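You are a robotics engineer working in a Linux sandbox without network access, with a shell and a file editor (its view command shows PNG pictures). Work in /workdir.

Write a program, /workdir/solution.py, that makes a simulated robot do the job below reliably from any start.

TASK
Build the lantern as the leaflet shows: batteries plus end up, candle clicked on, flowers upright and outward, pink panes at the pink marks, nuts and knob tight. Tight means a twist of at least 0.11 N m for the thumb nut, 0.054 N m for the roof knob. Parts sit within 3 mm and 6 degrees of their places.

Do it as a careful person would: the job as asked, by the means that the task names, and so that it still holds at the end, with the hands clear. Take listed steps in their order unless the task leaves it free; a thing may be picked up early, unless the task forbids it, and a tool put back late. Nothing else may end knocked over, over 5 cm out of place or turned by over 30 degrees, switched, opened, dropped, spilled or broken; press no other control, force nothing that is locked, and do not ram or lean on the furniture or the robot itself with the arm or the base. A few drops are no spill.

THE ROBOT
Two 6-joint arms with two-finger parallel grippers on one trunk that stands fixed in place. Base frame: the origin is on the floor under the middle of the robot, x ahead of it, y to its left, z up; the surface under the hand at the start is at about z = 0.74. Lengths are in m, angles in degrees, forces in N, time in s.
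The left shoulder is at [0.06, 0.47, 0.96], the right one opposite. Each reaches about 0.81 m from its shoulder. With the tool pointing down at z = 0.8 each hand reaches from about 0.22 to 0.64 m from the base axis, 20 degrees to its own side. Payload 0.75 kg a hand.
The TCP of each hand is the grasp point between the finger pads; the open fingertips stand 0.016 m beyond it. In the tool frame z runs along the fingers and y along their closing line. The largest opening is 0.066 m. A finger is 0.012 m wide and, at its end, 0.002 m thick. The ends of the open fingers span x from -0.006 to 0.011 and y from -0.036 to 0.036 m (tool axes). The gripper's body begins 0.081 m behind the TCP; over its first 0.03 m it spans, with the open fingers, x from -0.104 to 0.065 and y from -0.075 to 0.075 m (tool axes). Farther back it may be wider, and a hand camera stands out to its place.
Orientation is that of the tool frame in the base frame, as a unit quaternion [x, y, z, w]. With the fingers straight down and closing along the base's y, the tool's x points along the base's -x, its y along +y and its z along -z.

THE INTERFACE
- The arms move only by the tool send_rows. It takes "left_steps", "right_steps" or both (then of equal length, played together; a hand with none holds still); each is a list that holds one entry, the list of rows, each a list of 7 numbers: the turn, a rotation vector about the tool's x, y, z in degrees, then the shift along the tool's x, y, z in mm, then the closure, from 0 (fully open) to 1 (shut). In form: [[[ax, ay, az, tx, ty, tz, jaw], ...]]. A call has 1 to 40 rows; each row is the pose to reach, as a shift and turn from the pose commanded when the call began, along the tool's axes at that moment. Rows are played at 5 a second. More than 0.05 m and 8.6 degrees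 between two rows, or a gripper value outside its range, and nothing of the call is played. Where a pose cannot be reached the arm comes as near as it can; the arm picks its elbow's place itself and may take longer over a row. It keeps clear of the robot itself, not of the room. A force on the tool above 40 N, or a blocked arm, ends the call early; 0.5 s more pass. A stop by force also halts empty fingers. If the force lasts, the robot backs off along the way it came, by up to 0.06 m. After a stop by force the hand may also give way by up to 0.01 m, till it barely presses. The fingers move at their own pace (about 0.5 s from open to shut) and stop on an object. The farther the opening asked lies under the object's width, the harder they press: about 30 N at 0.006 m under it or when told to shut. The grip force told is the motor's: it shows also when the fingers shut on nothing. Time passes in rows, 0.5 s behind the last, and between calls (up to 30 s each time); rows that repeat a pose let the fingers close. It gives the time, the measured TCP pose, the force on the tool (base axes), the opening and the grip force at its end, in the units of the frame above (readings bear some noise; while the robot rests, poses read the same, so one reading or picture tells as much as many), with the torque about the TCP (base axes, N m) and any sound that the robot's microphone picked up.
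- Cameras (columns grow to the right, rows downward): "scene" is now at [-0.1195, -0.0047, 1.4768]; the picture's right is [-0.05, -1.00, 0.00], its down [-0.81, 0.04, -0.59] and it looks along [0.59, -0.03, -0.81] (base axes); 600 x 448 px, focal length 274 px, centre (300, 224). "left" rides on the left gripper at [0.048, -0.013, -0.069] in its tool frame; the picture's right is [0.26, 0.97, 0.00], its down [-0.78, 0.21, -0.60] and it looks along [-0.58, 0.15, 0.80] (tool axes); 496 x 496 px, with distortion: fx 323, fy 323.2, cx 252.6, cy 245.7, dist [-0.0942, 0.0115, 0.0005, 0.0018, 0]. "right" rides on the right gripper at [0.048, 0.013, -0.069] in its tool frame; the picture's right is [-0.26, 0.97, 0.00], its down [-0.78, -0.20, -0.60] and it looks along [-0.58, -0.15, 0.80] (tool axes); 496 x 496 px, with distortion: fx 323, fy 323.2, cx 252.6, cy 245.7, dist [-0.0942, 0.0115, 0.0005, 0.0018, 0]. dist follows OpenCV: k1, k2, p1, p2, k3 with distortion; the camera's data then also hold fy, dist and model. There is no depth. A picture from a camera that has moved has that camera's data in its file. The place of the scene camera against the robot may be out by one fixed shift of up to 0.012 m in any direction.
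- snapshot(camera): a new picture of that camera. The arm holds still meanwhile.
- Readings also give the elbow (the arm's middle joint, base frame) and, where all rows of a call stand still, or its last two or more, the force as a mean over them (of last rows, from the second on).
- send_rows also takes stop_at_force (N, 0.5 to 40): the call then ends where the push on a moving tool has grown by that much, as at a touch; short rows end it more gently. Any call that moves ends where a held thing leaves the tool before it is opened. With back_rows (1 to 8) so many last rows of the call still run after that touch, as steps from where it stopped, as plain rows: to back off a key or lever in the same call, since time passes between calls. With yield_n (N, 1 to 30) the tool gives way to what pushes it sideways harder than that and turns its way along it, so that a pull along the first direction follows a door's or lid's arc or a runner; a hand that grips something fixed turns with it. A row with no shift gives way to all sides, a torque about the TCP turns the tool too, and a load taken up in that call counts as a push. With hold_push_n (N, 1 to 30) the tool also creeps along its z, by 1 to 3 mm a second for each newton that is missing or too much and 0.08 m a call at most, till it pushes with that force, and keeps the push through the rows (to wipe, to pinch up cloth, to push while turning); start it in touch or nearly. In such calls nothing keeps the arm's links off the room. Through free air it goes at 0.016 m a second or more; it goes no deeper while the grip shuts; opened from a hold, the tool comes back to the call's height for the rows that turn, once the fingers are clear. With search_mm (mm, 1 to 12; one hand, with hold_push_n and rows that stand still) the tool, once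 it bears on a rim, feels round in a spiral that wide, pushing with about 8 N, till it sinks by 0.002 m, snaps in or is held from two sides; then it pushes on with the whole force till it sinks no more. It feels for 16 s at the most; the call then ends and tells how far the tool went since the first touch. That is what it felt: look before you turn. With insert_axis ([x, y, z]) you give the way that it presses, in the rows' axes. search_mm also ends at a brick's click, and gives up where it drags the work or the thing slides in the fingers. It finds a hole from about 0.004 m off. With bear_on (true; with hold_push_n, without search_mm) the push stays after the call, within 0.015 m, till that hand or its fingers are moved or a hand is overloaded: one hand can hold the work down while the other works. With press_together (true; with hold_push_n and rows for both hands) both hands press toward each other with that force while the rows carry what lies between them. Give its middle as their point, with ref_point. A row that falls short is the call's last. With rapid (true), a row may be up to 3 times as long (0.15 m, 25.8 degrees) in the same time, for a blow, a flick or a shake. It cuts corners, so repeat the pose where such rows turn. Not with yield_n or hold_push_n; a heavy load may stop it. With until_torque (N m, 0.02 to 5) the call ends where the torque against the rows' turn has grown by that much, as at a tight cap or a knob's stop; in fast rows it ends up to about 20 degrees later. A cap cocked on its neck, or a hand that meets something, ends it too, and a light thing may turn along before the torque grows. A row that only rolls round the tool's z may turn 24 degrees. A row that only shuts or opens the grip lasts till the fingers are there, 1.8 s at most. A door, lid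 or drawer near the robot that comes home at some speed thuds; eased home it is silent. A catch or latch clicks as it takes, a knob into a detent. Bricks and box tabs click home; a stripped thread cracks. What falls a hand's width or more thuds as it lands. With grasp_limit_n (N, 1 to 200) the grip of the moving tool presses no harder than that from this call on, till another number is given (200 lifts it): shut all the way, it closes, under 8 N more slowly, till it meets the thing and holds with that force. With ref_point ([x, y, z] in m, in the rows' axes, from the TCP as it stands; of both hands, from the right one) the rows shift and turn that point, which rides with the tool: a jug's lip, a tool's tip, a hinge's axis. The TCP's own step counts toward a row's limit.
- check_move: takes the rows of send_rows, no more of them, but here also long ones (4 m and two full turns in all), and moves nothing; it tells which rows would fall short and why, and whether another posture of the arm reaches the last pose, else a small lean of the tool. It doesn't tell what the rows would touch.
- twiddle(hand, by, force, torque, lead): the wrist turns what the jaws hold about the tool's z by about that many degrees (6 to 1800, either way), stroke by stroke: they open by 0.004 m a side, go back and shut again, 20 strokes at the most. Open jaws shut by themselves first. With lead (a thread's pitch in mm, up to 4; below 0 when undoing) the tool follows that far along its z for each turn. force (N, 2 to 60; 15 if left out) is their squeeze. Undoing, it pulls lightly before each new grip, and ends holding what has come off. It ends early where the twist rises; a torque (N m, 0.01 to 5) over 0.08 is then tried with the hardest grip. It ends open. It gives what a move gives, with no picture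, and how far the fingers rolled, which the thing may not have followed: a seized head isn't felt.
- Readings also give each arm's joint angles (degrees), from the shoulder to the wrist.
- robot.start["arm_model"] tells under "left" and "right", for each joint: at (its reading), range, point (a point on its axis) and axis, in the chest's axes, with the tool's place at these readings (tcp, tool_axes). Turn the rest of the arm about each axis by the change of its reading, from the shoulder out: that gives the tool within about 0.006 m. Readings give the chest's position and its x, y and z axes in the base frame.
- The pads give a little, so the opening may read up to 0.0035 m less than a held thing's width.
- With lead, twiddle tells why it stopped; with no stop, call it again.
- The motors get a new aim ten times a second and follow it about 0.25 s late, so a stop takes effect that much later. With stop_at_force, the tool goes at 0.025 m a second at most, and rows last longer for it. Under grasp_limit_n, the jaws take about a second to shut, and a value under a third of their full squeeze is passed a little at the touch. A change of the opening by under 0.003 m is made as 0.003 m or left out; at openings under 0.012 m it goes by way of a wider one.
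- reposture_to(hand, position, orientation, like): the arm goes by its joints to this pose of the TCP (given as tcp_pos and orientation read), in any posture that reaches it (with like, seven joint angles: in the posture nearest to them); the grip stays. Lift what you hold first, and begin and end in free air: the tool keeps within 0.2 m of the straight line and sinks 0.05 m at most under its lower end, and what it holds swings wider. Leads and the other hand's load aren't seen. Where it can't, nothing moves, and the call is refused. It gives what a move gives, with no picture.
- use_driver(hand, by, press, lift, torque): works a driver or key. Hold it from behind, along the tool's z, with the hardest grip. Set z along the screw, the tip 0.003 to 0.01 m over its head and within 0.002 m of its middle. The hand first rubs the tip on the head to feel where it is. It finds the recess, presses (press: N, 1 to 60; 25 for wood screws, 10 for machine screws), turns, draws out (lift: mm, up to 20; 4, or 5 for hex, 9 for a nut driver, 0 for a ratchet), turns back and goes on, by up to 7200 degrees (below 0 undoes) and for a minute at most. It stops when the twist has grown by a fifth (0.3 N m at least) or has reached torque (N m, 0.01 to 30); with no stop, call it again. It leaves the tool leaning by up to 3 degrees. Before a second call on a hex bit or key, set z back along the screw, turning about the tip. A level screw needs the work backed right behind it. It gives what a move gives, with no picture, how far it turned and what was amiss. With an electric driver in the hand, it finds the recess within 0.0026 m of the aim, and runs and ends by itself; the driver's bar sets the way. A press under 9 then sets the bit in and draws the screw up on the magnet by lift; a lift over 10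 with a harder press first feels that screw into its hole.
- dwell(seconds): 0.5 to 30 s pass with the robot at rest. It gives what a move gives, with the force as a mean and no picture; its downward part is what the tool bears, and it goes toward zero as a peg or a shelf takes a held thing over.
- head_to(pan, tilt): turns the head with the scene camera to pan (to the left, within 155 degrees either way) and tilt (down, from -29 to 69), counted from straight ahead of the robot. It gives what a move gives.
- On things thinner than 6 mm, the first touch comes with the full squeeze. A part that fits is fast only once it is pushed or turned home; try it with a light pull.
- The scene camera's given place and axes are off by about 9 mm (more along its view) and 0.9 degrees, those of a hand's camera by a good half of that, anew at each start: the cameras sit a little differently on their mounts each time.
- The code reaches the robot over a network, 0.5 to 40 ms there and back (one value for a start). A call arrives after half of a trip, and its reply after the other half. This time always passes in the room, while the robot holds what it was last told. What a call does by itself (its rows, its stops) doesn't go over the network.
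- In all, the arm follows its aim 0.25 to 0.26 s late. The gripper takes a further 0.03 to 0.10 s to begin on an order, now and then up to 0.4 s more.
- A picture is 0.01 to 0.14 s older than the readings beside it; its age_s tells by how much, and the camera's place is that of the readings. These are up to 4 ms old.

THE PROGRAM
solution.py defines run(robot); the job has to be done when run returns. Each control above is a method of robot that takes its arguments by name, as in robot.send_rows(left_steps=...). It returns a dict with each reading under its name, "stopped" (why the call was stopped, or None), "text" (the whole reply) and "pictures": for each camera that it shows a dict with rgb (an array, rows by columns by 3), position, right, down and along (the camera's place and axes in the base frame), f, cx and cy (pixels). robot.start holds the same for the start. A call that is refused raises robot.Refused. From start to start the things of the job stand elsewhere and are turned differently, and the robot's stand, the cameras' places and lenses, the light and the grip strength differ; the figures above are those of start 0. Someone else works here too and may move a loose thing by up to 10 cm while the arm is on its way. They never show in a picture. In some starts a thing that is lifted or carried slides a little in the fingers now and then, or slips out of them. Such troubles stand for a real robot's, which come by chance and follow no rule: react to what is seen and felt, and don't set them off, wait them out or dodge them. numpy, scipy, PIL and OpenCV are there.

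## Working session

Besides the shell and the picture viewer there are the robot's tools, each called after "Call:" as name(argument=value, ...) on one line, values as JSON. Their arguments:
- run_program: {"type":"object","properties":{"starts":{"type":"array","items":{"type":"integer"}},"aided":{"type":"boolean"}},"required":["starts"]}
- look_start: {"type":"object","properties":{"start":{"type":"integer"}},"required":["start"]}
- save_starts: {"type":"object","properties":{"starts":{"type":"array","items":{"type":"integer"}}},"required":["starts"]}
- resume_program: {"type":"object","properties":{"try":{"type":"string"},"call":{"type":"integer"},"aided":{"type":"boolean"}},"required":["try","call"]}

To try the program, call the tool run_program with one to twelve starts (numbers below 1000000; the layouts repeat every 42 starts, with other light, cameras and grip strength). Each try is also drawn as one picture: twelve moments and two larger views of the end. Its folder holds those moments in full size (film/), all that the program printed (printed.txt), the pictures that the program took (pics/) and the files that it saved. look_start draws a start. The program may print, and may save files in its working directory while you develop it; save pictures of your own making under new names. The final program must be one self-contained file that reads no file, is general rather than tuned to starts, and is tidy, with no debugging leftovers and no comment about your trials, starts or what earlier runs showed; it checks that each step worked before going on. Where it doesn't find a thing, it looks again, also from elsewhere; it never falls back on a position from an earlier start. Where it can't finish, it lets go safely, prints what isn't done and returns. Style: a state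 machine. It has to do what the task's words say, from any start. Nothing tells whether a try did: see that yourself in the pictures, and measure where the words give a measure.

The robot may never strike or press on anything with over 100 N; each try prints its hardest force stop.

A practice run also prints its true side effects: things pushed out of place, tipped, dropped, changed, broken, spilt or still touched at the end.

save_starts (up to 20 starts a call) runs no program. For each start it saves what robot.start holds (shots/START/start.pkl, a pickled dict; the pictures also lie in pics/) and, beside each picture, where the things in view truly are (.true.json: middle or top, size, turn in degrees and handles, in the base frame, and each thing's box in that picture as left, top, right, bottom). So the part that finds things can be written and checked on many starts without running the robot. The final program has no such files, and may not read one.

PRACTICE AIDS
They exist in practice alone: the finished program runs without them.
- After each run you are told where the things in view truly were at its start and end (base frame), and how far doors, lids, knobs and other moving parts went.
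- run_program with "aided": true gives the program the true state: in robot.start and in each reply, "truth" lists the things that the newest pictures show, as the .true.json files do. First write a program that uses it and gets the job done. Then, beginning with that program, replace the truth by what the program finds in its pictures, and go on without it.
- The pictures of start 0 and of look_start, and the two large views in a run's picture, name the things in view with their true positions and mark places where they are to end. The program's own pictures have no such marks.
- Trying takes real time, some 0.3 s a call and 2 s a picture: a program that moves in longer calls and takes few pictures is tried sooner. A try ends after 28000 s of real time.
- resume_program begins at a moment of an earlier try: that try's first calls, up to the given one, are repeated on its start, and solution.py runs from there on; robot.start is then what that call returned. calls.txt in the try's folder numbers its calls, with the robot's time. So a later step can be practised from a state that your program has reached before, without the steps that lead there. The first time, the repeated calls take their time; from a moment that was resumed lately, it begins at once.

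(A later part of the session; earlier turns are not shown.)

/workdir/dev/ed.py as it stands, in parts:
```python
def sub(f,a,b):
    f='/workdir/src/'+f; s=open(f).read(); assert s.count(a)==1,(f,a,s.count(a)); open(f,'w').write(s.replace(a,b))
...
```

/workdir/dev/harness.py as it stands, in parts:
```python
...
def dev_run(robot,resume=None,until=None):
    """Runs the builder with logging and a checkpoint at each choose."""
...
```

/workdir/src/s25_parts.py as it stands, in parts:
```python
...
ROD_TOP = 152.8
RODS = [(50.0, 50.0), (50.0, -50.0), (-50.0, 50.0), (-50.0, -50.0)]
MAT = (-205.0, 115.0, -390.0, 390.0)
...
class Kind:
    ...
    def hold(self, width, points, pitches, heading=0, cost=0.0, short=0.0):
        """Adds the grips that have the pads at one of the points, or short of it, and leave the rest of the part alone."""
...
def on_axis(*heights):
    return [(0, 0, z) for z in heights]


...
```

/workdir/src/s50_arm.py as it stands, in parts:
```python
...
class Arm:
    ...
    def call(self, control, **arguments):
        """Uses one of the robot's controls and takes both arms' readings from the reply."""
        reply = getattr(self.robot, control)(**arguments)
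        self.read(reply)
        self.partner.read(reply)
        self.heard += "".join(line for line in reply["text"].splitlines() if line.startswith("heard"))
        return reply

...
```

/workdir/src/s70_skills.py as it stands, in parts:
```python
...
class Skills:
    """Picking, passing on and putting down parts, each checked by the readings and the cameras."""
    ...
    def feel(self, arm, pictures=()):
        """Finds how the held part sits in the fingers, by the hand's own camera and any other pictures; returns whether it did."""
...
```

```bash
cd /workdir/dev; cat harness.py plantest.py ed.py show.py sol_dev.py
```

```text
import sys; sys.path.insert(0,'/workdir/src')
from s80_job import *
import pickle,time
np.set_printoptions(precision=2,suppress=True,linewidth=200)
KINDS={'battery holder':HOLDER,'battery':BATTERY,'corner post':POST,'pink flower pane':PANES[0],'blue flower pane':PANES[1],'top frame':FRAME,'lantern roof':ROOF,'candle':CANDLE,'thumb nut':NUT,'roof knob':KNOB}
def kit_of(truth):
    fr=[t for t in truth if t['name']=='top frame'][0]['centre']; return np.array([fr[0]*1e3+90,fr[1]*1e3-300,751.])
def true_pose(t,kit):
    R=rot_z(t['yaw']*DEG+np.pi/2)
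    if t['tilt']>60: R=R@rot_y(np.pi/2)
    return pose(np.array(t['centre'])*1e3-kit-R[:,2]*t['size'][2]*500,R)
def P(t,kit): return Part(KINDS[t['name']],true_pose(t,kit))
from show import sheet,gam
def overlay(p,C,group,hide=(),s=2,col=(255,0,0),im=None,g=0.65,rad=12):
    if im is None: im=cv2.resize(gam(p.rgb,g),None,fx=s,fy=s,interpolation=cv2.INTER_CUBIC)
    for shape,T in group:
        Pts,D=Fit([(p,C,list(hide))],[(shape,np.eye(4))]).visible(T,3000)[0]
        for u in p.project(apply(inverse(C)@T,Pts)): cv2.circle(im,tuple(np.int32((u*s+(s-1)/2)*16)),rad,col,-1,16,4)
    return im
import json
def shot(n):
    st=pickle.load(open(f'/workdir/shots/{n}/start.pkl','rb')); T={}
    for c in('scene','left','right'):
        for t in json.load(open(f'/workdir/shots/{n}/pics/000_{c}.true.json'))['things']: T[t['name'],tuple(t['centre'])]=t
    return st,list(T.values())
class Rb: pass
class Proxy:
    """Counts and logs the calls."""
    def __init__(s,robot,n=0): s.r,s.n,s.start,s.Refused,s.truth,s.log=robot,n,robot.start,robot.Refused,{},[]
    def __getattr__(s,name):
        f=getattr(s.r,name)
        def g(**k):
            r=f(**k); s.n+=1
            if r.get('truth'): s.truth=r['truth']
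            if name=='check_move':
                if 'short' in r['text']: print('   ?? call',s.n,r['text'][:10],r['text'][r['text'].find('(row'):][:90])
            elif name!='snapshot':
                s.log.append((s.n,name,{a:b for a,b in r.items() if a not in('pictures','truth')},k))
                if r.get('stopped'): print('   !! call',s.n,'stopped:',r['stopped'])
                for l in r['text'].split('\n'):
                    if 'out of reach' in l or 'sound' in l.lower() or 'heard' in l.lower(): print('   !! call',s.n,l)
            return r
        return g
class Keep(pickle.Pickler):
    def persistent_id(s,o):
        if isinstance(o,Proxy): return 'robot'
        for n,k in KINDS.items():
            if o is k: return 'k'+n
            if o is k.shape: return 's'+n
        if o is BASE: return 'B'
        if o is BASE.shape: return 'b'
        if isinstance(o,dict) and 'pictures' in o and 'text' in o: return 'reply'
def save_state(name,obj):
    with open(name,'wb') as f: Keep(f).dump(obj)
def load_state(name,robot):
    class U(pickle.Unpickler):
        def persistent_load(s,i): return robot if i=='robot' else BASE if i=='B' else BASE.shape if i=='b' else {} if i=='reply' else KINDS[i[1:]] if i[0]=='k' else KINDS[i[1:]].shape
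    return U(open(name,'rb')).load()
COUNT=[0]
def dump_fit(pictures,T,part,tag,n):
    """Saves crops of the pictures with the fitted outline."""
    ims=[]
    for p in pictures:
        Q=apply(inverse(p.camera),apply(T,part.kind.middle)); uv=p.project(Q); r=min(260,max(35,length(part.shape.skin-part.kind.middle).max()*1.3)*p.focal[0]/max(Q[2],20)); px=400; s=px/(2*r)
        uv=np.clip(uv,min(r,248),max(496-r,248)) if p.size[0]>400 else uv
        M=np.array([[s,0,px/2-s*uv[0]],[0,s,px/2-s*uv[1]]]); im=cv2.warpAffine(gam(p.rgb,.6),M,(px,px),flags=cv2.INTER_CUBIC)
        Pts,D=Fit([(p,p.camera,p.hands)],[(part.shape,np.eye(4))]).visible(T,500)[0]
        for u in p.project(apply(inverse(p.camera)@T,Pts)): cv2.circle(im,tuple(np.int32((M@[*u,1])*16)),12,(255,0,0),-1,16,4)
        cv2.putText(im,f'c{n} {tag}',(4,16),0,.5,(0,255,0),1); ims.append(im)
    if ims: cv2.imwrite(f'fit{n:04d}_{COUNT[0]:03d}.jpg',np.hstack(ims)[...,::-1]); COUNT[0]+=1
def instrument():
    """Saves the state before every look, and an overlay of every fit."""
    look,measure=Eyes.look,Eyes.measure
    def look2(self,arm,picture=None):
        picture=picture or self.cell.snapshot(arm.hand)
        d=dict(rgb=cv2.imencode('.png',picture.rgb)[1],f=picture.focal[0],fy=picture.focal[1],cx=picture.centre[0],cy=picture.centre[1],dist=picture.dist,position=picture.told[:3,3]/1000,right=picture.told[:3,0],down=picture.told[:3,1],along=picture.told[:3,2])
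        save_state(f'look{self.cell.robot.n:04d}{arm.hand[0]}.pkl',(self,arm,d))
        return look(self,arm,picture)
    def measure2(self,part,pictures,*a,**k):
        m=measure(self,part,pictures,*a,**k); dump_fit(pictures,m.pose,part,f'{m.share:.2f}',self.cell.robot.n); return m
    Eyes.look,Eyes.measure=look2,measure2
    identify=Finder.identify
    def identify2(self,kinds,point,pictures,without=(),hints=()):
        s=identify(self,kinds,point,pictures,without,hints)
        if s: dump_fit([v[0] for v in self.views(point,s.kind.radius,pictures,without)],s.pose,Part(s.kind,s.pose),f'id {s.edges:.2f} {s.colour:.2f}',self.cell.robot.n)
        return s
    Finder.identify=identify2
import glob
def rundir(r): return sorted(glob.glob(f'/workdir/runs/{r}*'))[-1]
def load_look(run,n):
    eyes,arm,d=load_state(glob.glob(f'{rundir(run)}/look{n:04d}?.pkl')[0],None); d['rgb']=cv2.imdecode(d['rgb'],1); return eyes,arm,Picture(d)
def fitdims(make,x,views,T,cov,steps=(.7,.3,.15),slack=(0.3,0)):
    x=np.array(x,float); vs=[(p,p.camera,getattr(p,'hide',[])) for p in views]; T0=T
    def score(x,T):
        m=Fit(vs,[(make(*x),np.eye(4))],slack).refine(T,T0,cov,(2,1.6,1.6)); return m.share,m.pose,m.shares
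    T=Fit(vs,[(make(*x),np.eye(4))],slack).solve(T,cov,8).pose
    best,T,sh=score(x,T)
    for st in steps:
        for rep in range(3):
            better=False
            for i in range(len(x)):
                for d in(st,-st,2*st,-2*st):
                    y=x.copy(); y[i]+=d; s,T2,s2=score(y,T)
                    if s>best+1e-4: best,x,T,sh=s,y,T2,s2; better=True; break
            if not better: break
    print('dims',x.round(2),'share',sh,'pose',T[:3,3],T[:3,2]); return x,T
def crops(views,shape,T,half,px=500,g=.7,mid=(0,0,8),dots=True):
    ims=[]
    for p in views:
        Q=apply(inverse(p.camera),apply(T,mid)); uv=p.project(Q); r=half*p.focal[0]/Q[2]; s=px/2/r
        M=np.array([[s,0,px/2-s*uv[0]],[0,s,px/2-s*uv[1]]]); im=cv2.warpAffine(gam(p.rgb,g),M,(px,px),flags=cv2.INTER_CUBIC)
        Pts,D=Fit([(p,p.camera,getattr(p,'hide',[]))],[(shape,np.eye(4))]).visible(T,3000)[0]
        for u in p.project(apply(inverse(p.camera)@T,Pts)) if dots else (): cv2.circle(im,tuple(np.int32((M@[*u,1])*16)),14,(255,0,0),-1,16,4)
        ims.append(im)
    return ims
SURV=[0,1,2,3,7,11,16,22,27,33,38,41]
def survey(n,run='036'):
    d=pickle.load(open(f'/workdir/runs/{run}_start{n}/survey.pkl','rb')); rb=Rb(); rb.start=d['start']
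    cell=Cell(rb); sc=Picture(d['scene']); find_kit(sc); cell.lay_out(d['kit'],find_leaflet(sc)); return d,cell,Eyes(cell)
def set_view(cell,o):
    for a,q,g in zip(cell.arms,o['q'],o['gap']): a.q,a.aim,a.gap=q,q,g
    data=dict(o['data']); data['rgb']=cv2.imdecode(data['rgb'],1)
    return cell.arms[HANDS.index(o['hand'])],Picture(data)
def surv(n):
    d,cell,eyes,pics=load_state(f'/workdir/v/surv{n}.pkl',None); out=[]
    for o,C,hands,shares,mat in pics:
        arm,p=set_view(cell,o); p.camera,p.hands,p.shares,p.mat=C,hands,shares,mat; out.append(p.cut())
    for a in cell.arms: a.q=a.aim=cell.rest_posture(a)
    kit=kit_of(d['truth']); return d,cell,eyes,out,[P(t,kit) for t in d['truth'] if t['name'] in KINDS]

def dev_run(robot,resume=None,until=None):
    """Runs the builder with logging and a checkpoint at each choose."""
    robot=Proxy(robot,resume[1] if resume else 0); instrument(); t0=time.time()
    b=load_state(f'{rundir(resume[0])}/ck{resume[1]}.pkl',robot) if resume else Builder(robot)
    for name in ('choose','plan','screw','verify','search'):
        def wrapped(self,f=getattr(Builder,name),name=name):
            self.resume_at=name; save_state(f'ck{robot.n}.pkl',self)
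            if name=='choose':
                note('  time',int(time.time()-t0),'cpu',int(time.process_time()))
                if until is not None and 19-len(self.goals)>=until: return self.finish
            return f(self)
        wrapped.__name__=name; setattr(Builder,name,wrapped)
    try: b.run(getattr(b,b.resume_at) if resume else b.locate_kit)
    finally: pickle.dump(robot.log,open('log.pkl','wb'))
    import resource; print('calls',robot.n,'time',int(time.time()-t0),'cpu',int(time.process_time()),'MB',resource.getrusage(0).ru_maxrss//1024,'goals left',len(b.goals))

def solids_overlay(p,C,things,s=2,g=.6,col=(255,0,0)):
    im=cv2.resize(gam(p.rgb,g),None,fx=s,fy=s,interpolation=cv2.INTER_CUBIC)
    for shape,T in things:
        Q=apply(inverse(C)@T,shape.skin); Q=Q[p.inside(Q)]
        for u in p.project(Q): cv2.circle(im,tuple(np.int32((u*s+(s-1)/2)*16)),14,col,-1,16,4)
    return im
def view(run,n,s=1.6):
    eyes,arm,p=load_look(run,n); cell=eyes.cell; p=eyes.look(arm,p)
    return solids_overlay(p,p.camera,[t for a in cell.arms for t in cell.burden(a)[1:]]+[(cell.base.shape,cell.base.pose)],s)
from harness import *
import s80_job
def layout(n):
    st,T=shot(n); rb=Rb(); rb.start=st; b=Builder(rb); cell=b.cell; kit=kit_of(T); sc=Picture(st['pictures']['scene']); find_kit(sc)
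    cell.lay_out(pose(kit),find_leaflet(sc))
    for a in cell.arms: a.q=a.aim=cell.rest_posture(a)
    for t in T:
        k=KINDS[t['name']]; p=next((p for p in cell.lost() if p.kind is k),None)
        if p:
            p.pose=true_pose(t,kit); c=np.array(t['centre'])*1e3-kit
            if 3<t['tilt']<60:
                h=np.pi if c[0]<-195 else 0 if c[0]>125 else np.sign(c[1])*np.pi/2; R=rot_z(h)@rot_y(t['tilt']*DEG)@rot_z(-h)@p.pose[:3,:3]; p.pose=pose(c-R[:,2]*t['size'][2]*500,R)
    return b
if __name__=='__main__':
  for n in map(int,sys.argv[1:]):
    b=layout(n); cell=b.cell; out=[]; t0=time.time()
    while b.goals:
        g=b.goal
        if b.known():
            b.choose(); t=time.time()
            try: b.planner.first_step(b.part,g,30); c=b.planner.chain; s=f'{c[0]:.1f}{c[1][0][0]}{c[2].arm.hand[0].upper()}'
            except Trouble: s=f'FAIL{b.part.middle.round()}'
            out.append(g.kind.name[-4:]+':'+s+(f'({time.time()-t:.0f}s)' if time.time()-t>3 else '')); p=b.part
        else: p=cell.loose(g.kind)[0]
        p.pose,p.built=g.pose,True; b.advance()
    print(n,' '.join(out),f'{time.time()-t0:.0f}s',flush=True)
def sub(f,a,b):
    f='/workdir/src/'+f; s=open(f).read(); assert s.count(a)==1,(f,a,s.count(a)); open(f,'w').write(s.replace(a,b))
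def between(f,a,z,b):
    f='/workdir/src/'+f; s=open(f).read(); i=s.index(a); j=s.index(z,i); open(f,'w').write(s[:i]+b+s[j:])
import pickle, cv2, numpy as np, sys
def sheet(ims, path='/workdir/v/a.png', cols=3, s=1.0, labels=None):
    ims = [cv2.resize(np.ascontiguousarray(i), None, fx=s, fy=s, interpolation=cv2.INTER_CUBIC) for i in ims]
    H = max(i.shape[0] for i in ims); W = max(i.shape[1] for i in ims)
    out = np.zeros((H * ((len(ims) + cols - 1) // cols), W * min(cols, len(ims)), 3), np.uint8)
    for k, i in enumerate(ims):
        if labels is not None: cv2.putText(i, str(labels[k]), (4, 18), 0, 0.6, (0, 255, 0), 2)
        out[k // cols * H:k // cols * H + i.shape[0], k % cols * W:k % cols * W + i.shape[1]] = i
    cv2.imwrite(path, out[..., ::-1])
def gam(i, g=0.7): return (255 * (i / 255.) ** g).astype(np.uint8)
import sys; sys.path.insert(0, '/workdir/dev')
from harness import *
def run(robot):
    dev_run(robot, resume=None, until=None)
```

```bash
cd /workdir/src; cat s58_find.py
```

```text
from s57_eyes import *


# ---------------------------------------------------------------- finding loose parts

CELL = 4.0
LOOK_ALIKES = (ROOF,), (FRAME,), (CANDLE,), (POST,), (HOLDER,), (PANES[0],), (PANES[1],), (NUT, KNOB), (BATTERY,)


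def clear_of(points, things):
    """Which of the points lie in none of the things."""
    free = np.ones(len(points), bool)
    for shape, T in things:
        local = apply(inverse(T), points)
        for planes, _, middle, radius in shape.solids:
            k = np.flatnonzero(length(local - middle) < radius)
            free[k] &= (local[k] @ planes[:, :3].T + planes[:, 3]).max(1) > 0
    return free


def find_kit(picture):
    """The kit's pose in the robot's frame, and whether the scene picture bears it out; the picture gets its pose in the kit's frame."""
    group = [(racks_shape(), np.eye(4)), (BASE.shape, np.eye(4))] + [(part.shape, part.pose) for part in racked_parts()]
    fit = Fit([(picture, picture.told, [])], group)
    match = max((fit.solve(pose((x, y, MAT_HEIGHT)), spread((25, 25, 6), (0.7, 0.7, 1.5))) for x in (440, 520) for y in (-90, -10, 70)),
                key=lambda match: match.share)
    picture.camera = inverse(match.pose) @ picture.told
    return pose(np.r_[match.pose[:2, 3], MAT_HEIGHT], rot_z(rot_log(match.pose[:3, :3])[2])), match.share > 0.4


def find_leaflet(picture):
    """The leaflet as things to keep clear of: where the picture shows it, or else wherever it could stand."""
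    shape = leaflet_shape()
    fit = Fit([(picture, picture.camera, [])], [(shape, np.eye(4))])
    match = max((fit.solve(pose((195, y, 0), rot_z(yaw * DEG)), spread((25, 35, 0.5), (0.1, 0.5, 5)), 6)
                 for y in (-50, 10, 70) for yaw in (-10, 10)), key=lambda match: match.share)
    note("leaflet", match.share, show(offset(match.pose, np.eye(4))))
    return [(shape, match.pose)] if match.share > 0.5 else [(shape, pose((165, y, 0))) for y in (-80, 80)]


class Sighting:
    """A guess at what lies somewhere and how, with the share of its edges and of its colours that the pictures bear out."""

    def __init__(self, kind, prior, cov, cost):
        self.kind, self.prior, self.cov, self.cost = kind, prior, cov, cost
        self.pose, self.edges, self.colour, self.views, self.merit = prior, 0.0, 0.0, 0, -1.0

    def take(self, match, colour):
        self.pose, self.edges, self.colour, self.views = match.pose, match.share, colour, int((match.shares > 0.35).sum())
        self.merit = match.merit + 0.4 * colour - self.cost

    @property
    def likely(self):
        return self.edges > 0.42 and self.colour > 0.4 and self.edges + 0.4 * self.colour > 0.7


class Finder:
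    """Finds loose parts: colours say where to look, and edges say what lies there and how."""

    def __init__(self, cell, eyes):
        self.cell, self.eyes = cell, eyes
        x, y = np.meshgrid(np.arange(-252, 210, CELL), np.arange(-500, 490, CELL), indexing="ij")
        self.grid, self.grid_size = np.c_[x.ravel(), y.ravel(), 0 * x.ravel()], x.shape

    def floor(self, points):
        """The height of what is under the points: table, mat, racks or the base's deck."""
        cell, z = self.cell, np.full(len(points), TABLE)
        for solids, T in ((cell.ground[0].solids + cell.racks[0].solids, np.eye(4)), (BASE.shape.solids[:1], cell.base.pose)):
            local = apply(inverse(T), points)[:, :2]
            for _, skin, _, _ in solids:
                over = ((local > skin.min(0)[:2]) & (local < skin.max(0)[:2])).all(1)
                z[over] = np.maximum(z[over], skin[:, 2].max())
        return z

    def blur(self, values, sigma):
        return cv2.GaussianBlur(np.float32(values).reshape(self.grid_size), (0, 0), sigma / CELL).ravel()

    def spots(self, kind, pictures):
        """Places where the pictures show a part's colours and nothing known accounts for them, the best first."""
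        size = min(np.ptp(kind.shape.skin, axis=0).min() / 2, 14.0)
        points = self.grid + (self.floor(self.grid) + max(size, 5.0))[:, None] * UP
        votes = np.array([np.max([likeness(rgb, p.mat, colour) * (1, 0.6)[n] for n, colour in enumerate(kind.colours) if colour != "amber"], 0)
                          * p.inside(apply(inverse(p.camera), points)) for p in pictures for rgb in [p.colours(points)]])
        k = np.flatnonzero(votes.max(0) > 0.35)
        things = self.cell.things()
        seen = np.array([p.shows(points[k], things, -2.5) for p in pictures])
        score = np.zeros(len(points))
        score[k] = (votes[:, k] * seen).sum(0) / (seen.sum(0) + 0.6)
        score = self.blur(score ** 2, 0.55 * size + 1)
        found = []
        while score.max() > 0.04 and len(found) < 12:
            found.append((score.max(), points[score.argmax()]))
            score[length(points - found[-1][1]) < 0.7 * kind.radius + 8] = 0
        return found

    def guesses(self, kind, point):
        """The ways a part may rest near a point: flat, leaning on the mat's edge, or in its stand."""
        reach = 4.5 + 0.2 * kind.radius
        edges = [(np.pi, point[0] - MAT[0]), (0, MAT[1] - point[0]), (-np.pi / 2, point[1] - MAT[2]), (np.pi / 2, MAT[3] - point[1])]
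        leaning = [(heading, lean * DEG) for heading, inside in edges if -kind.radius - 5 < inside < 8
                   for lean in ((7, 20, 33) if kind.radius > 20 else (20, 35, 50, 65))]
        for n, rest in enumerate(kind.rests):
            period = 360 // kind.turns if abs(rest[2, 2]) > 0.99 else 360
            yaws = np.arange(0, period, 30) * DEG if period > 30 else [0.0]
            for yaw, (heading, lean) in itertools.product(yaws, [(0, 0)] + leaning * (n == 0)):
                R = rot_z(heading) @ rot_y(lean) @ rot_z(yaw - heading) @ rest
                skin = (kind.shape.skin - kind.middle) @ R.T + point * (1, 1, 0)
                highest = (self.floor(skin) - skin[:, 2]).max()
                J, tilt = lever(-R @ kind.middle), 6 if lean else 0.8
                cov = J @ spread((reach, reach, 2.5 if lean else 0.6), (tilt, tilt, 10 if len(yaws) > 1 else 0.1)) @ J.T
                for z in {round(highest, 1), round(highest if lean else self.floor(point[None])[0] - skin[:, 2].min(), 1)}:
                    yield Sighting(kind, pose(np.r_[point[:2], z] - R @ kind.middle, R), cov, 0.03 * (lean > 0) + 0.02 * (n > 0))
        for part in racked_parts():
            if part.kind is kind and length((part.middle - point)[:2]) < 50:
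                yield Sighting(kind, part.pose, spread((1.5, 4, 0.5), (0.5, 2, 1)), -0.02)

    def painted(self, kind, T, views):
        """The share of a part's visible surface that has its colour; small areas of another colour count more."""
        right, whole = np.zeros((2, len(kind.colours)))
        for picture, camera, others in views:
            eye = apply(inverse(T), camera[:3, 3])
            for colour, middles, areas in kind.shape.patches:
                sight, n = unit(eye - middles), kind.colours.index(colour)
                weight = np.sum(areas * sight, 1) * (np.sum(unit(areas) * sight, 1) > 0.25) * ~kind.shape.hides(eye, middles + 0.5 * sight)
                points = apply(T, middles[weight > 0])
                weight = weight[weight > 0] * picture.shows(points, others)
                right[n] += weight @ likeness(picture.colours(points), picture.mat, colour)
                whole[n] += weight.sum()
        return (right / np.maximum(whole, 1)) @ whole ** 0.3 / max((whole ** 0.3).sum(), 1)

    def views(self, point, radius, pictures, without):
        """The pieces of the three pictures that show a place best, with the things that may stand in the way."""
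        around = point + cuboid(*[(-1, 0, 1)] * 3) * (radius + 12)
        core = point + cuboid((-1, 0, 1), (-1, 0, 1), (0, 1)) * 0.4 * radius
        things = [thing for thing in self.cell.things(without) if thing is not self.cell.ground]
        merits = [p.shows(core, things).mean() ** 2 / length(p.camera[:3, 3] - point) for p in pictures]
        views = []
        for k in np.argsort(merits)[::-1][:3]:
            if merits[k] > 3e-4:
                piece, eye = pictures[k].cut(around), pictures[k].camera[:3, 3]
                near = [(shape, T) for shape, T in things + piece.hands
                        if shape.hides(apply(inverse(T), eye), apply(inverse(T), around), -0.5 * radius - 5).any()]
                piece.hands = []
                views.append((piece, piece.camera, near))
        return views

    def identify(self, kinds, point, pictures, without=(), hints=()):
        """The best sighting of one of the kinds near a point, or None if no picture shows the place."""
        views, sightings = self.views(point, max(kind.radius for kind in kinds), pictures, without), []
        for kind in kinds if views else ():
            fit = Fit(views, [(kind.shape, np.eye(4))], (0.7, 0.01))
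            guesses = [hint for hint in hints if hint.kind is kind] + list(self.guesses(kind, point))
            for guess in guesses:
                match = fit.rough(guess.prior, guess.cov, 1, 600)
                guess.take(match, self.painted(kind, match.pose, views) if match.share > 0.25 else 0.0)
            for guess in sorted(guesses, key=lambda guess: -guess.merit)[:4]:
                match = fit.finish(guess.pose, guess.prior, guess.cov)
                guess.take(match, self.painted(kind, match.pose, views))
                sightings.append(guess)
        note("  seen", point.round(), [(s.kind.name[-4:], int(100 * s.edges), int(100 * s.colour), s.views, int(angle_between(s.pose[:3, 2], UP) / DEG)) for s in sorted(sightings, key=lambda s: -s.merit)[:4]])
        return max(sightings, key=lambda sighting: sighting.merit, default=None)

    def detect(self, pictures, fresh):
        """Gives a pose to each lost part that two pictures show; returns places in the fresh ones that need a closer look."""
        cell, unsure = self.cell, []
        for group in LOOK_ALIKES:
            lost = [part for part in cell.lost() if part.kind in group]
            for score, point in self.spots(group[0], pictures)[:len(lost) + 7] if lost else ():
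                things = cell.things()
                if lost and any(p.shows(point[None] + 2 * UP, things, 0.0)[0] for p in fresh):
                    best = self.identify(group, point, pictures)
                    part = best and best.likely and next((part for part in lost if part.kind is best.kind), None)
                    if part and best.views > 1:
                        part.pose = best.pose
                        lost.remove(part)
                    elif part or (best and best.colour > 0.65 and score > 0.12):
                        unsure.append((score + bool(part), point, group))
        return [point for _, point, group in sorted(unsure, key=lambda entry: -entry[0]) if any(part.kind in group for part in cell.lost())]

    def watch(self, target, points, elevation, avoid, **options):
        """A picture by the arm on the target's side or else by the other one, or None."""
        cell = self.cell
        for arm in cell.arms[::1 if target[1] + cell.kit[1, 3] > 0 else -1]:
            cell.park(arm.partner)
            picture = self.eyes.watch(arm, target, points, elevation, avoid, **options)
            if picture:
                return picture.cut()
        return None

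    def close_looks(self, target, points, elevations, seen_through=()):
        """Pictures of some points from nearby, each from another side."""
        pictures = []
        for elevation in elevations:
            picture = self.watch(target, points, elevation, [target - p.camera[:3, 3] for p in pictures], seen_through=seen_through)
            pictures += [picture] * bool(picture)
        return pictures

    def search(self, wanted, near=None, pictures=()):
        """Looks over the table, first round the point near, until the wanted parts are all found or nothing is left unseen."""
        cell, pictures, examined, done = self.cell, list(pictures), [], 0
        points = self.grid + (self.floor(self.grid) + 6)[:, None] * UP
        need = (clear_of(points, cell.things()) & (np.abs(points[:, 1]) < 450) & (points[:, 0] < 180)).astype(float)
        if near is not None:
            need *= 1 + 30 * np.exp(-(length((points - near)[:, :2]) / 120) ** 2)
        counted = 0
        for n in range(26):
            for picture in pictures[counted:]:
                need[picture.shows(points, cell.things())] *= 0.25
            counted, target = len(pictures), points[self.blur(need, 55).argmax()]
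            weight = need * (length(points - target) < 150)
            marks = points[cell.random.choice(len(points), 50, p=weight / weight.sum())]
            picture = self.watch(target, marks, (78, 58)[n % 2], [], distances=(270, 320))
            pictures += [picture] * bool(picture)
            need[length(points - target) < 50] *= 0.5
            if n % 2 and (near is not None or n > 4) and len(pictures) > done:
                unsure, done = self.detect(pictures, pictures[done:]), len(pictures)
                for point in [point for point in unsure if all(length(point - old) > 15 for old in examined)][:2]:
                    examined.append(point)
                    pictures += self.close_looks(point, point + ring(0, 0, 2, 14, 8), (60, 45))
                if len(pictures) > done:
                    self.detect(pictures, pictures[done:])
                    done = len(pictures)
                if all(part.pose is not None for part in wanted):
                    break
        note("  searched", n + 1, len(pictures), [part.kind.name for part in cell.lost()])

    def inspect(self, part):
        """Looks at a loose part from two sides and finds its pose anew; if it is not there, it counts as lost."""
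        kind, point = part.kind, part.middle
        group = next(group for group in LOOK_ALIKES if kind in group)
        marks = apply(part.pose, kind.shape.skin[::len(kind.shape.skin) // 24 + 1])
        pictures = self.close_looks(point, marks[marks[:, 2] > point[2] - 0.5 * kind.radius], (55, 40), [part])
        J = lever(part.pose[:3, 3] - point)
        best = self.identify(group, point, pictures, [part], [Sighting(kind, part.pose, J @ spread(2, 4) @ J.T, 0.04)])
        part.pose = None
        if best and best.likely and self.cell.loose(best.kind):
            (part if best.kind is kind else self.cell.loose(best.kind)[0]).pose = best.pose
        return pictures

    def check_seat(self, part, seat, over):
        """The pose of a part that should be at most over above its seat, or None if it is not to be seen there."""
        cell, kind = self.cell, part.kind
        part.pose = prior = shifted(seat, over * UP)
        pictures = [self.eyes.look(arm) for arm in cell.arms if not cell.parked(arm)]
        marks = apply(prior, kind.shape.skin[::len(kind.shape.skin) // 40 + 1])
        marks = marks[marks[:, 2] >= np.percentile(marks[:, 2], 65)]
        for closer in (False, True):
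            if closer:
                pictures = self.close_looks(marks.mean(0), np.vstack([marks, self.eyes.base_marks()]), (40, 25), [part])
            matches = [self.eyes.measure(part, pictures, shifted(prior, h * UP), spread((1, 1, 3), 2), 5)
                       for h in ((0, 9, 18) if closer else (0,))] if pictures else []
            match = max(matches, key=lambda match: match.merit, default=None)
            note("  seat", match and (match.shares, show(offset(match.pose, prior))))
            if match and (match.share > 0.35 if closer else (match.shares > 0.45).sum() > 1 and length(offset(match.pose, prior)[:3]) < 1.8):
                return match.pose
        return None
```

```bash
cd /workdir/dev; cat t.py t2.py; ls /workdir/runs/039_start22 | head -30
```

```text
from plantest import *
import s58_find; s58_find.note=lambda *a:None
b=layout(3); cell=b.cell
for _ in range(4):
    g=b.goal; p=cell.loose(g.kind)[0]; p.pose,p.built=g.pose,True; b.advance()
g=b.goal; p=cell.loose(POST)[2]
def d(l):
    for arm,k,s in l[:8]: print(arm.hand,k,round(s.cost,1),apply(p.kind.tools[k],PAD).round(),p.kind.tools[k][:3,2].round(2),s.tool[:3,2].round(2),s.tool[:3,0].round(2),(arm.cal.joints(s.tool)/DEG).round())
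print('ends'); d(b.planner.ranked(p,g.places,g.rise,g.play)); print('takes'); d(b.planner.takes(p))
for arm in cell.arms:
  for k,t in enumerate(POST.tools):
    for v in g.places:
        T=v@t; r=[joint_room(arm.cal.joints(shifted(T,h*UP)))/DEG for h in(0,g.rise)]
        if min(r)>-1 and t[2,3]>80: print(arm.hand,k,apply(t,PAD).round(),T[:3,2].round(2),T[:3,0].round(2),np.round(r,1),[(n,clearance(gripper_shape(arm.hand,30),T,[th]).round(1)) for n,th in enumerate(cell.things([p])) if clearance(gripper_shape(arm.hand,30),T,[th])<8],(arm.cal.joints(T)/DEG).round())
from plantest import *
import s58_find; s58_find.note=lambda *a:None
exec(open('t.py').read().split('for n in')[0].split('\n',2)[2])
for n in map(int,sys.argv[1:]):
    b=layout(n); cell=b.cell
    for p in cell.loose(BATTERY,HOLDER):
        if p.pose is None or p.middle[0]<120: continue
        lying=p.pose[2,2]<.5
        if p.kind is BATTERY:
          tools,desc=rich(BATTERY,14,on_axis(7,25,43) if lying else on_axis(44),range(0,181,10) if lying else range(0,121,7),(2,),(0,) if lying else (-12,0,12))
          ok=clearance(gripper_shape('left',20),tools,[(BATTERY.shape,np.eye(4))],3.)>1.5; tools,desc=tools[ok],desc[ok]; W=np.full(len(tools),14)
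        else: tools,W=HOLDER.tools,HOLDER.widths; desc=np.c_[0*W,0*W,W]
        print(n,p.kind.name,p.middle.round(),'lying' if lying else '',p.pose[:3,2].round(2),p.pose[:3,0].round(2))
        things0=cell.things; allt=cell.things([p]); arm=cell.arms[int(p.middle[1]<0)]
        names={id(cell.racks[0]):'racks',id(cell.ground[0]):'ground',id(cell.fixed[-1][0]):'leaflet'}
        for label,out in [('all',[t for t in allt if t is not cell.ground])]+[(names.get(id(t[0]),str(t[1][:2,3].round())),[t]) for t in allt if length(t[1][:2,3]-p.middle[:2])<200 or id(t[0]) in names]:
            cell.things=lambda without=(): [t for t in allt if all(t is not o for o in out)]
            for arm in cell.arms:
              r=b.planner.stances(arm,p,p.kind.variants(p.pose),tools,W,30,10)
              best=sorted([(s.cost,g) for g,s in enumerate(r) if s])[:1]
              for c,g in best: print('    without',label,arm.hand,round(c,1),desc[g][2:],r[g].tool[:3,2],'room',joint_room(arm.cal.joints(r[g].tool))/DEG)
        cell.things=things0
calls.txt
film
film.png
grip.pkl
pics
printed.txt
solution.py
```

```bash
cd /workdir/dev; cat > /tmp/e.py <<'E'
import sys; sys.path.insert(0,'/workdir/dev')
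from ed import *
sub('s25_parts.py','RODS = [(50.0, 50.0), (50.0, -50.0), (-50.0, 50.0), (-50.0, -50.0)]','RODS = [(50.0, -50.0), (-50.0, -50.0), (-50.0, 50.0), (50.0, 50.0)]')
E
python /tmp/e.py; (python plantest.py $(seq 0 2 41) | grep -v leaflet > /tmp/p0.txt &) ; python plantest.py $(seq 1 2 41) | grep -v leaflet > /tmp/p1.txt; sleep 20; sort -n /tmp/p0.txt /tmp/p1.txt | sed 's/lder://;s/tery://g;s/ndle:/c/;s/post:/p/g;s/pane:/P/g;s/rame:/F/;s/ nut:/n/g;s/roof:/r/;s/knob:/k/'
```

```text
0 9.7sR c1.9pR p5.8hL p1.1pL p0.6pL p0.9pL P7.3hR P0.8pR P4.2pR P0.7pR F1.0pL n1.9pR n1.7pR n1.9pR n2.3pR r0.4pL 7s
1 7.1hR 0.7pL c5.7hR p5.8hL p1.1pL p0.6pL p0.9pL P7.3hR P0.8pR P4.2pR P0.7pR F1.0pL n1.9pR n1.7pR n1.8pR r0.4pL 8s
2 6.6hR 7.0hR 11.9pL c5.8hR p5.8hL p1.1pL p0.6pL p0.9pL P7.3hR P0.8pR P4.2pR P0.7pR F1.0pL n1.9pR n1.4pR r0.4pL 7s
3 5.8pR 1.0pR 1.0pR c1.5pR p6.1hL p5.4hL p0.8pL pFAIL[ 65. 150.  60.] P14.2hR P0.8pR P2.1pR P1.0pR F2.3pL n1.9pR n1.4pR r0.6pR 4s
4 4.8pR 1.0pR 5.0pR c1.2pR p5.8hL p1.1pL p0.6pL p0.9pL P7.3hR P0.8pR P4.2pR P0.7pR F1.0pL n1.9pR n1.8pR r0.4pL 5s
5 3.5pR 0.6pL 0.9pR c1.0pR p5.8hL p1.1pL p0.6pL p0.9pL P7.3hR P0.8pR P4.2pR P0.7pR F1.0pL n1.9pR n1.7pR r0.4pL 5s
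6 4.8pR 0.6pL c5.7hR p5.8hL p1.1pL p0.6pL p0.9pL P7.3hR P0.8pR P4.2pR P0.7pR F1.0pL n1.8pR n1.7pR n1.8pR r0.4pL 6s
7 3.3pR 1.1pR 1.1pL c1.2pR p5.8hL p1.1pL p0.6pL p0.9pL P7.3hR P0.8pR P4.2pR P0.7pR F1.0pL n2.0pR n1.7pR r0.4pL 5s
8 5.4pR 1.0pR 0.9pR c1.4pR p6.1hL p5.4hL p0.8pL pFAIL[ 65. 150.  60.] P14.2hR P0.8pR P2.1pR P1.0pR F2.3pL n2.0pR n1.7pR r0.7pL 4s
9 8.1hR 1.4pR FAIL[ 143. -133.   -4.] c1.3pR p7.1hL p1.7pL p0.7pL p1.9pL P14.7hR P1.5pR P9.1pR P1.4pR F1.3pL n2.0pR n3.2pR r0.5pL 7s
10 4.4pR 0.6pL 7.3hR c6.2hR p5.8hL p1.1pL p0.6pL p0.9pL P7.3hR P0.8pR P4.2pR P0.7pR F1.0pL n1.8pR n1.7pR r0.4pL 6s
11 3.4pR 0.6pL 1.0pR c1.2pR p5.8hL p1.1pL p0.6pL p0.9pL P7.3hR P0.8pR P4.2pR P0.7pR F1.0pL n1.9pR n1.7pR r0.4pL 5s
12 3.2pR FAIL[ 98. 144.  25.] FAIL[ 144. -111.   -4.] c1.2pR p5.8hL p1.1pL p0.6pL p0.9pL P7.3hR P0.8pR P4.2pR P0.7pR F1.0pL n1.8pR n1.7pR r0.4pL 5s
13 2.3pL 1.0pR 6.0pR c1.3pR p5.8hL p1.1pL p0.6pL p0.9pL P7.3hR P0.8pR P4.2pR P0.7pR F1.0pL n1.8pR n1.7pR r0.4pL 5s
14 5.9pR 1.0pR 0.9pR c4.0pR p6.1hL p5.4hL p0.8pL pFAIL[ 65. 150.  60.] P14.2hR P0.8pR P2.1pR P1.0pR F2.3pL n1.8pR n1.7pR r0.7pL 5s
15 3.6pR 0.7pL 1.0pR c2.5pR p5.8hL p1.1pL p0.6pL p0.9pL P7.3hR P0.8pR P4.2pR P0.7pR F1.0pL n1.9pR n1.7pR r0.4pL 5s
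16 3.3pR 0.8pL 0.9pR c1.2pR p5.8hL p1.1pL p0.6pL p0.9pL P7.3hR P0.8pR P4.2pR P0.7pR F1.0pL n1.9pR n2.5pL r0.4pL 5s
17 3.2pR 2.9pR 3.0pL c1.5pR p6.1hL p5.4hL p0.8pL pFAIL[ 65. 150.  60.] P14.2hR P0.8pR P2.1pR P1.0pR F2.3pL n1.9pR n1.7pR r0.6pR 4s
18 5.9pR 1.3pR 1.2pR c1.7pR p6.1hL p5.4hL p0.8pL pFAIL[ 65. 150.  60.] P14.2hR P0.8pR P2.1pR P1.0pR F2.3pL n1.8pR n1.7pR r0.7pL 4s
19 7.0pR 1.1pR c1.5pR p6.1hL p5.4hL p0.8pL pFAIL[ 65. 150.  60.] P14.2hR P0.8pR P2.1pR P1.0pR F2.3pL n1.8pR n1.7pR n1.8pR r0.5pR 5s
20 6.4hR 1.0pR 0.9pR c1.2pR p5.8hL p1.1pL p0.6pL p0.9pL P7.3hR P0.8pR P4.2pR P0.7pR F1.0pL n1.9pR n1.7pR r0.4pL 6s
21 3.2pL 1.0pL 1.1pL c1.2pR p5.8hL p1.1pL p0.6pL p0.9pL P7.3hR P0.8pR P4.2pR P0.7pR F1.0pL n1.8pR n1.7pR r0.4pL 5s
22 4.8pR 1.0pR 1.0pR c2.1pR p5.8hL p1.1pL p0.6pL p0.9pL P7.3hR P0.8pR P4.2pR P0.7pR F1.0pL n1.8pR n1.7pR r0.4pL 6s
23 1.6pR 3.4pL c3.1pR p2.8pL p0.9pL p0.6pL p0.6pL P2.2pR P0.6pR P1.9pR P0.5pR F1.0pL n1.8pR n1.6pR n1.9pR r0.4pL 5s
24 5.7pL 1.8pR c1.9pR p5.7hL p5.5hL p0.7pL p2.3pL P1.3pR P0.4pR P0.8pR P0.4pR F2.5pL n1.7pR n1.5pR n1.7pR r0.4pR 7s
25 7.7hR 0.7pL 9.4pL c1.2pR p5.8hL p1.1pL p0.6pL p0.9pL P7.3hR P0.8pR P4.2pR P0.7pR F1.0pL n1.8pR n1.7pR r0.4pL 5s
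26 6.0pR 0.5pR 0.9pR c2.4pR p5.7hL p5.5hL p0.7pL p2.3pL P1.3pR P0.4pR P0.8pR P0.4pR F2.5pL n1.7pR n1.3pR r0.9pL 7s
27 1.3pR 2.1pL 0.7pR c2.1pR p5.7hL p2.8pL p0.7pL p1.1pL P2.5pR P0.5pR P1.3pR P0.6pR F1.3pL n1.8pR n1.6pR r0.5pL 5s
28 2.3pL 0.6pL 1.0pR c5.7hR p5.8hL p1.1pL p0.6pL p0.9pL P7.3hR P0.8pR P4.2pR P0.7pR F1.0pL n1.8pR n1.7pR r0.4pL 6s
29 3.2pR 0.6pL c2.5pR p5.8hL p1.1pL p0.6pL p0.9pL P7.3hR P0.8pR P4.2pR P0.7pR F1.0pL n1.9pR n1.7pR n1.9pR r0.4pL 5s
30 6.6hR 2.8pR 20.1hL c1.2pR p5.8hL p1.1pL p0.6pL p0.9pL P7.3hR P0.8pR P4.2pR P0.7pR F1.0pL n1.9pR n1.7pR r0.4pL 6s
31 0.8pR 0.4pR 1.1pL c2.1pR p5.5hL p1.7pL p0.6pL p0.7pL P1.0pR P0.4pR P0.9pR P0.4pR F1.1pL n1.7pR n1.4pR r0.4pL 5s
32 7.3pR 3.1pL 0.9pR c1.5pR p6.1hL p5.4hL p0.8pL pFAIL[ 65. 150.  60.] P14.2hR P0.8pR P2.1pR P1.0pR F2.3pL n1.8pR n1.7pR r0.6pR 5s
33 1.9pR 0.7pR 12.9hR c5.7hR p5.7hL p2.8pL p0.7pL p1.1pL P2.5pR P0.5pR P1.3pR P0.6pR F1.3pL n1.8pR n1.6pR r0.5pL 7s
34 7.0pR 3.3pL 5.5pL c1.5pR p6.1hL p5.4hL p0.8pL pFAIL[ 65. 150.  60.] P14.2hR P0.8pR P2.1pR P1.0pR F2.3pL n1.8pR n1.7pR r0.7pL 4s
35 4.3pR 1.4pR 1.4pL c2.1pR p7.1hL p1.7pL p0.7pL p1.9pL P14.7hR P1.5pR P9.1pR P1.4pR F1.3pL n2.0pR n1.8pR r0.5pL 7s
36 3.3pR 1.0pR 1.1pR c1.5pR p6.1hL p5.4hL p0.8pL pFAIL[ 65. 150.  60.] P14.2hR P0.8pR P2.1pR P1.0pR F2.3pL n1.9pR n1.7pR r0.7pL 4s
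37 1.4pR 0.5pR 0.6pR c0.7pR p5.5hL p1.7pL p0.6pL p0.7pL P1.0pR P0.4pR P0.9pR P0.4pR F1.1pL n1.7pR n1.3pR r0.4pL 5s
38 4.1pL 1.6pL FAIL[128.  75.  14.] c1.3pR p7.1hL p1.7pL p0.7pL p1.9pL P14.7hR P1.5pR P9.1pR P1.4pR F1.3pL n1.9pR n2.0pR r0.5pL 6s
39 3.3pR 1.0pR FAIL[127.  97.  14.] c1.2pR p5.8hL p1.1pL p0.6pL p0.9pL P7.3hR P0.8pR P4.2pR P0.7pR F1.0pL n1.9pR n1.3pR r0.4pL 5s
40 FAIL[ 152. -317.   12.] 1.4pR 1.5pL c1.3pR p7.1hL p1.7pL p0.7pL p1.9pL P14.7hR P1.5pR P9.1pR P1.4pR F1.3pL n1.9pR n1.8pR r0.5pL 6s
41 5.8pR 3.1pL FAIL[128. 138.  14.] c1.3pR p6.1hL p5.4hL p0.8pL pFAIL[ 65. 150.  60.] P14.2hR P0.8pR P2.1pR P1.0pR F2.3pL n1.9pR n1.5pR r0.7pL 4s
```

```bash
cd /workdir/runs; ls 038_start7/ck* 038_start22/ck* 038_start1/ck* | tr '\n' ' '; grep -n "^\[" 038_start7/printed.txt | tail -22; python - <<'E'
import pickle
st=pickle.load(open('/workdir/shots/3/start.pkl','rb'))
m=st['arm_model']['left']
print(m if not isinstance(m,dict) else {k:(v if k!='joints' else [(j['at'],j['range']) for j in v]) for k,v in m.items()})
E
```

```text
038_start1/ck145.pkl 038_start1/ck213.pkl 038_start1/ck228.pkl 038_start1/ck30.pkl 038_start1/ck303.pkl 038_start1/ck375.pkl 038_start1/ck450.pkl 038_start1/ck498.pkl 038_start1/ck520.pkl 038_start1/ck522.pkl 038_start1/ck64.pkl 038_start1/ck70.pkl 038_start1/ck80.pkl 038_start22/ck109.pkl 038_start22/ck123.pkl 038_start22/ck125.pkl 038_start22/ck133.pkl 038_start22/ck144.pkl 038_start22/ck159.pkl 038_start22/ck161.pkl 038_start22/ck170.pkl 038_start22/ck181.pkl 038_start22/ck24.pkl 038_start22/ck50.pkl 038_start22/ck56.pkl 038_start22/ck66.pkl 038_start22/ck85.pkl 038_start22/ck87.pkl 038_start22/ck96.pkl 038_start7/ck142.pkl 038_start7/ck157.pkl 038_start7/ck179.pkl 038_start7/ck189.pkl 038_start7/ck207.pkl 038_start7/ck209.pkl 038_start7/ck217.pkl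 038_start7/ck228.pkl 038_start7/ck24.pkl 038_start7/ck243.pkl 038_start7/ck245.pkl 038_start7/ck253.pkl 038_start7/ck262.pkl 038_start7/ck281.pkl 038_start7/ck283.pkl 038_start7/ck291.pkl 038_start7/ck301.pkl 038_start7/ck321.pkl 038_start7/ck331.pkl 038_start7/ck337.pkl 038_start7/ck50.pkl 038_start7/ck56.pkl 038_start7/ck66.pkl 150:[283] inspect candle
152:[291] plan candle
154:[291] pick candle
159:[301] plan candle
161:[301] place candle
169:[321] verify candle
173:[331] advance candle
174:[331] choose 
176:[331] inspect corner post
178:[337] plan corner post
180:[337] pick corner post
186:[345] recover corner post
188:[346] recover corner post
190:[347] recover corner post
192:[348] recover corner post
194:[349] recover corner post
196:[350] recover corner post
198:[351] recover corner post
200:[352] recover corner post
202:[353] recover corner post
204:[354] give_up corner post
205:[354] finish corner post
{'at': [55.77, 33.85, 0.0, 57.57, 0.0, 89.52, 55.33], 'range': [[-175.0, 175.0], [-104.0, 70.0], [0.0, 0.0], [2.0, 178.0], [-175.0, 175.0], [-105.0, 126.0], [-175.0, 175.0]], 'point': [[0.06, 0.47, -0.0481], [0.06, 0.47, 0.0], [0.06, 0.47, 0.0], [0.1818, 0.2909, 0.216], [0.2943, 0.1256, 0.211], [0.3506, 0.043, 0.2085], [0.3496, 0.0444, 0.1038]], 'axis': [[0.0, 0.0, -1.0], [0.8268, 0.5626, 0.0], [0.0, 0.0, 0.0], [0.8268, 0.5626, 0.0], [-0.5624, 0.8265, 0.0248], [0.8268, 0.5626, 0.0], [0.0093, -0.0137, 0.9999]], 'slides': [False, False, False, False, False, False, False], 'tcp': [0.3488, 0.0457, 0.0088], 'tool_axes': [[-0.9999, 0.0068, 0.0086], [0.0069, 0.9999, 0.0136], [-0.0085, 0.0137, -0.9999]]}
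```

```bash
cd /workdir; cat > solution.py <<'E'
import sys; sys.path.insert(0, '/workdir/dev')
from harness import *
def run(robot):
    POST.tools, POST.widths, POST.costs = np.zeros((0, 4, 4)), np.zeros(0), np.zeros(0)
    POST.hold(31, on_axis(108, 90), range(0, 101, 10), 45)
    pick=Skills.pick
    def pick2(self,part,stance,*a):
        r=pick(self,part,stance,*a)
        arm=stance.arm
        for k in range(3):
            arm.call('dwell',seconds=8); print('gap',arm.gap); self.feel(arm)
        return r
    Skills.pick=pick2
    dev_run(robot, resume=('038_start7',337), until=6)
E
```

```text
(no output)
```

Call:
resume_program(try="038_start7", call=337)

```text
start 7: the program ran to its end; ended at 569 s after 56 calls; force stops 0; side effects: none; picture: runs/040_start7/film.png
truly, at the start (base frame, m): battery holder middle [0.422, -0.167, 0.774], turned 137.0 degrees; battery middle [0.498, 0.195, 0.776], turned 55.0 degrees; battery middle [0.263, -0.291, 0.765], turned -14.0 degrees; corner post middle [0.545, 0.15, 0.811], turned -90.0 degrees; corner post middle [0.545, 0.21, 0.811], turned -90.0 degrees; corner post middle [0.545, 0.27, 0.811], turned -90.0 degrees; corner post middle [0.545, 0.33, 0.811], turned -90.0 degrees; pink flower pane middle [0.553, -0.18, 0.807], turned -90.0 degrees; blue flower pane middle [0.553, -0.31, 0.807], turned -90.0 degrees; pink flower pane middle [0.483, -0.18, 0.807], turned -90.0 degrees; blue flower pane middle [0.483, -0.31, 0.807], turned -90.0 degrees; top frame middle [0.39, 0.3, 0.768], turned -90.0 degrees; lantern roof middle [0.385, 0.155, 0.778], turned -90.0 degrees; candle middle [0.405, -0.245, 0.793], turned 90.0 degrees; thumb nut middle [0.251, -0.113, 0.746],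 turned 43.0 degrees; thumb nut middle [0.28, -0.204, 0.757], turned 27.0 degrees
truly, at the end (base frame, m): corner post middle [0.545, 0.151, 0.811], turned -90.0 degrees; corner post middle [0.545, 0.211, 0.811], turned -90.0 degrees; corner post middle [0.545, 0.271, 0.811], turned -90.0 degrees; corner post middle [0.545, 0.331, 0.811], turned -90.0 degrees; pink flower pane middle [0.553, -0.179, 0.807], turned -90.0 degrees; blue flower pane middle [0.553, -0.309, 0.807], turned -90.0 degrees; pink flower pane middle [0.483, -0.179, 0.807], turned -90.0 degrees; blue flower pane middle [0.483, -0.309, 0.807], turned -90.0 degrees; top frame middle [0.39, 0.301, 0.768], turned -90.0 degrees; lantern roof middle [0.385, 0.156, 0.778], turned -90.0 degrees; candle middle [0.491, 0.025, 0.819], turned 165.0 degrees; thumb nut middle [0.251, -0.113, 0.746], turned 43.0 degrees; thumb nut middle [0.28, -0.203, 0.757], turned 27.0 degrees; thumb nut middle [0.325, -0.249, 0.757], turned 90.0 degrees; thumb nut middle [0.331, -0.296, 0.757], turned 157.0 degrees; roof knob middle [0.439, -0.334, 0.76], turned -142.0 degrees
9
[379] inspect corner post
  seen [ 65. 331.  60.] [('post', 79, 63, 2, 0), ('post', 78, 63, 2, 0), ('post', 79, 62, 2, 0), ('post', 78, 63, 2, 0)]
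[385] plan corner post
Traceback (most recent call last):
  File "/workdir/src/s80_job.py", line 38, in run
    state = state()
  File "/workdir/dev/harness.py", line 141, in wrapped
    return f(self)
  File "/workdir/src/s80_job.py", line 117, in plan
    name, self.move = self.planner.first_step(self.part, self.goal, self.lift())
                      ~~~~~~~~~~~~~~~~~~~~~~~^^^^^^^^^^^^^^^^^^^^^^^^^^^^^^^^^^^
  File "/workdir/src/s60_plan.py", line 196, in first_step
    stance.cost += goal.doubt(stance)
                   ~~~~~~~~~~^^^^^^^^
  File "/workdir/src/s60_plan.py", line 277, in doubt
    return sum(4 * np.exp(-(length(offset(stance.tool, tool)[3:]) / (15 * DEG)) ** 2) for tool in self.failed)
                                                                                                  ^^^^^^^^^^^
AttributeError: 'Goal' object has no attribute 'failed'
Trouble: 'Goal' object has no attribute 'failed'
[385] recover corner post
[385] choose corner post
  time 62 cpu 10
[385] inspect corner post
  seen [ 65. 270.  60.] [('post', 78, 71, 2, 0), ('post', 78, 71, 2, 0), ('post', 78, 71, 2, 0), ('post', 78, 69, 2, 0)]
[391] plan corner post
Traceback (most recent call last):
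  File "/workdir/src/s80_job.py", line 38, in run
    state = state()
  File "/workdir/dev/harness.py", line 141, in wrapped
    return f(self)
  File "/workdir/src/s80_job.py", line 117, in plan
    name, self.move = self.planner.first_step(self.part, self.goal, self.lift())
                      ~~~~~~~~~~~~~~~~~~~~~~~^^^^^^^^^^^^^^^^^^^^^^^^^^^^^^^^^^^
  File "/workdir/src/s60_plan.py", line 196, in first_step
    stance.cost += goal.doubt(stance)
                   ~~~~~~~~~~^^^^^^^^
  File "/workdir/src/s60_plan.py", line 277, in doubt
    return sum(4 * np.exp(-(length(offset(stance.tool, tool)[3:]) / (15 * DEG)) ** 2) for tool in self.failed)
                                                                                                  ^^^^^^^^^^^
AttributeError: 'Goal' object has no attribute 'failed'
Trouble: 'Goal' object has no attribute 'failed'
[391] give_up corner post
[391] finish corner post
Not done: corner post, corner post, corner post, corner post, pink pane, blue pane, blue pane, pink pane, top frame, thumb nut, thumb nut, thumb nut, thumb nut, roof, roof knob
calls 393 time 72 cpu 11 MB 141 goals left 15
```

```bash
cd /workdir; sed -i 's/^    pick=Skills.pick/    Goal.failed=[]; pick=Skills.pick/' solution.py; grep -n "base\|lantern" runs/038_start7/printed.txt | sed -n 1,400p | grep -n "seated\|in hand" | cut -c1-220
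```

```text
7:101:  seated [ 0.69  0.09  0.27 -0.19 -0.    0.11] base [ 8.84 22.78 -0.34]
8:123:  seated [-1.26  0.14 -0.69 -0.08 -0.05  0.04] base [ 8.73 22.26 -0.37]
9:146:  seated [-0.83  0.48 -0.72 -0.47 -0.15 -0.11] base [ 8.77 22.84 -0.23]
10:172:  seated [-0.89 -0.79 -0.26 -0.13 -0.18 -0.12] base [11.44 25.21 -0.17]
```

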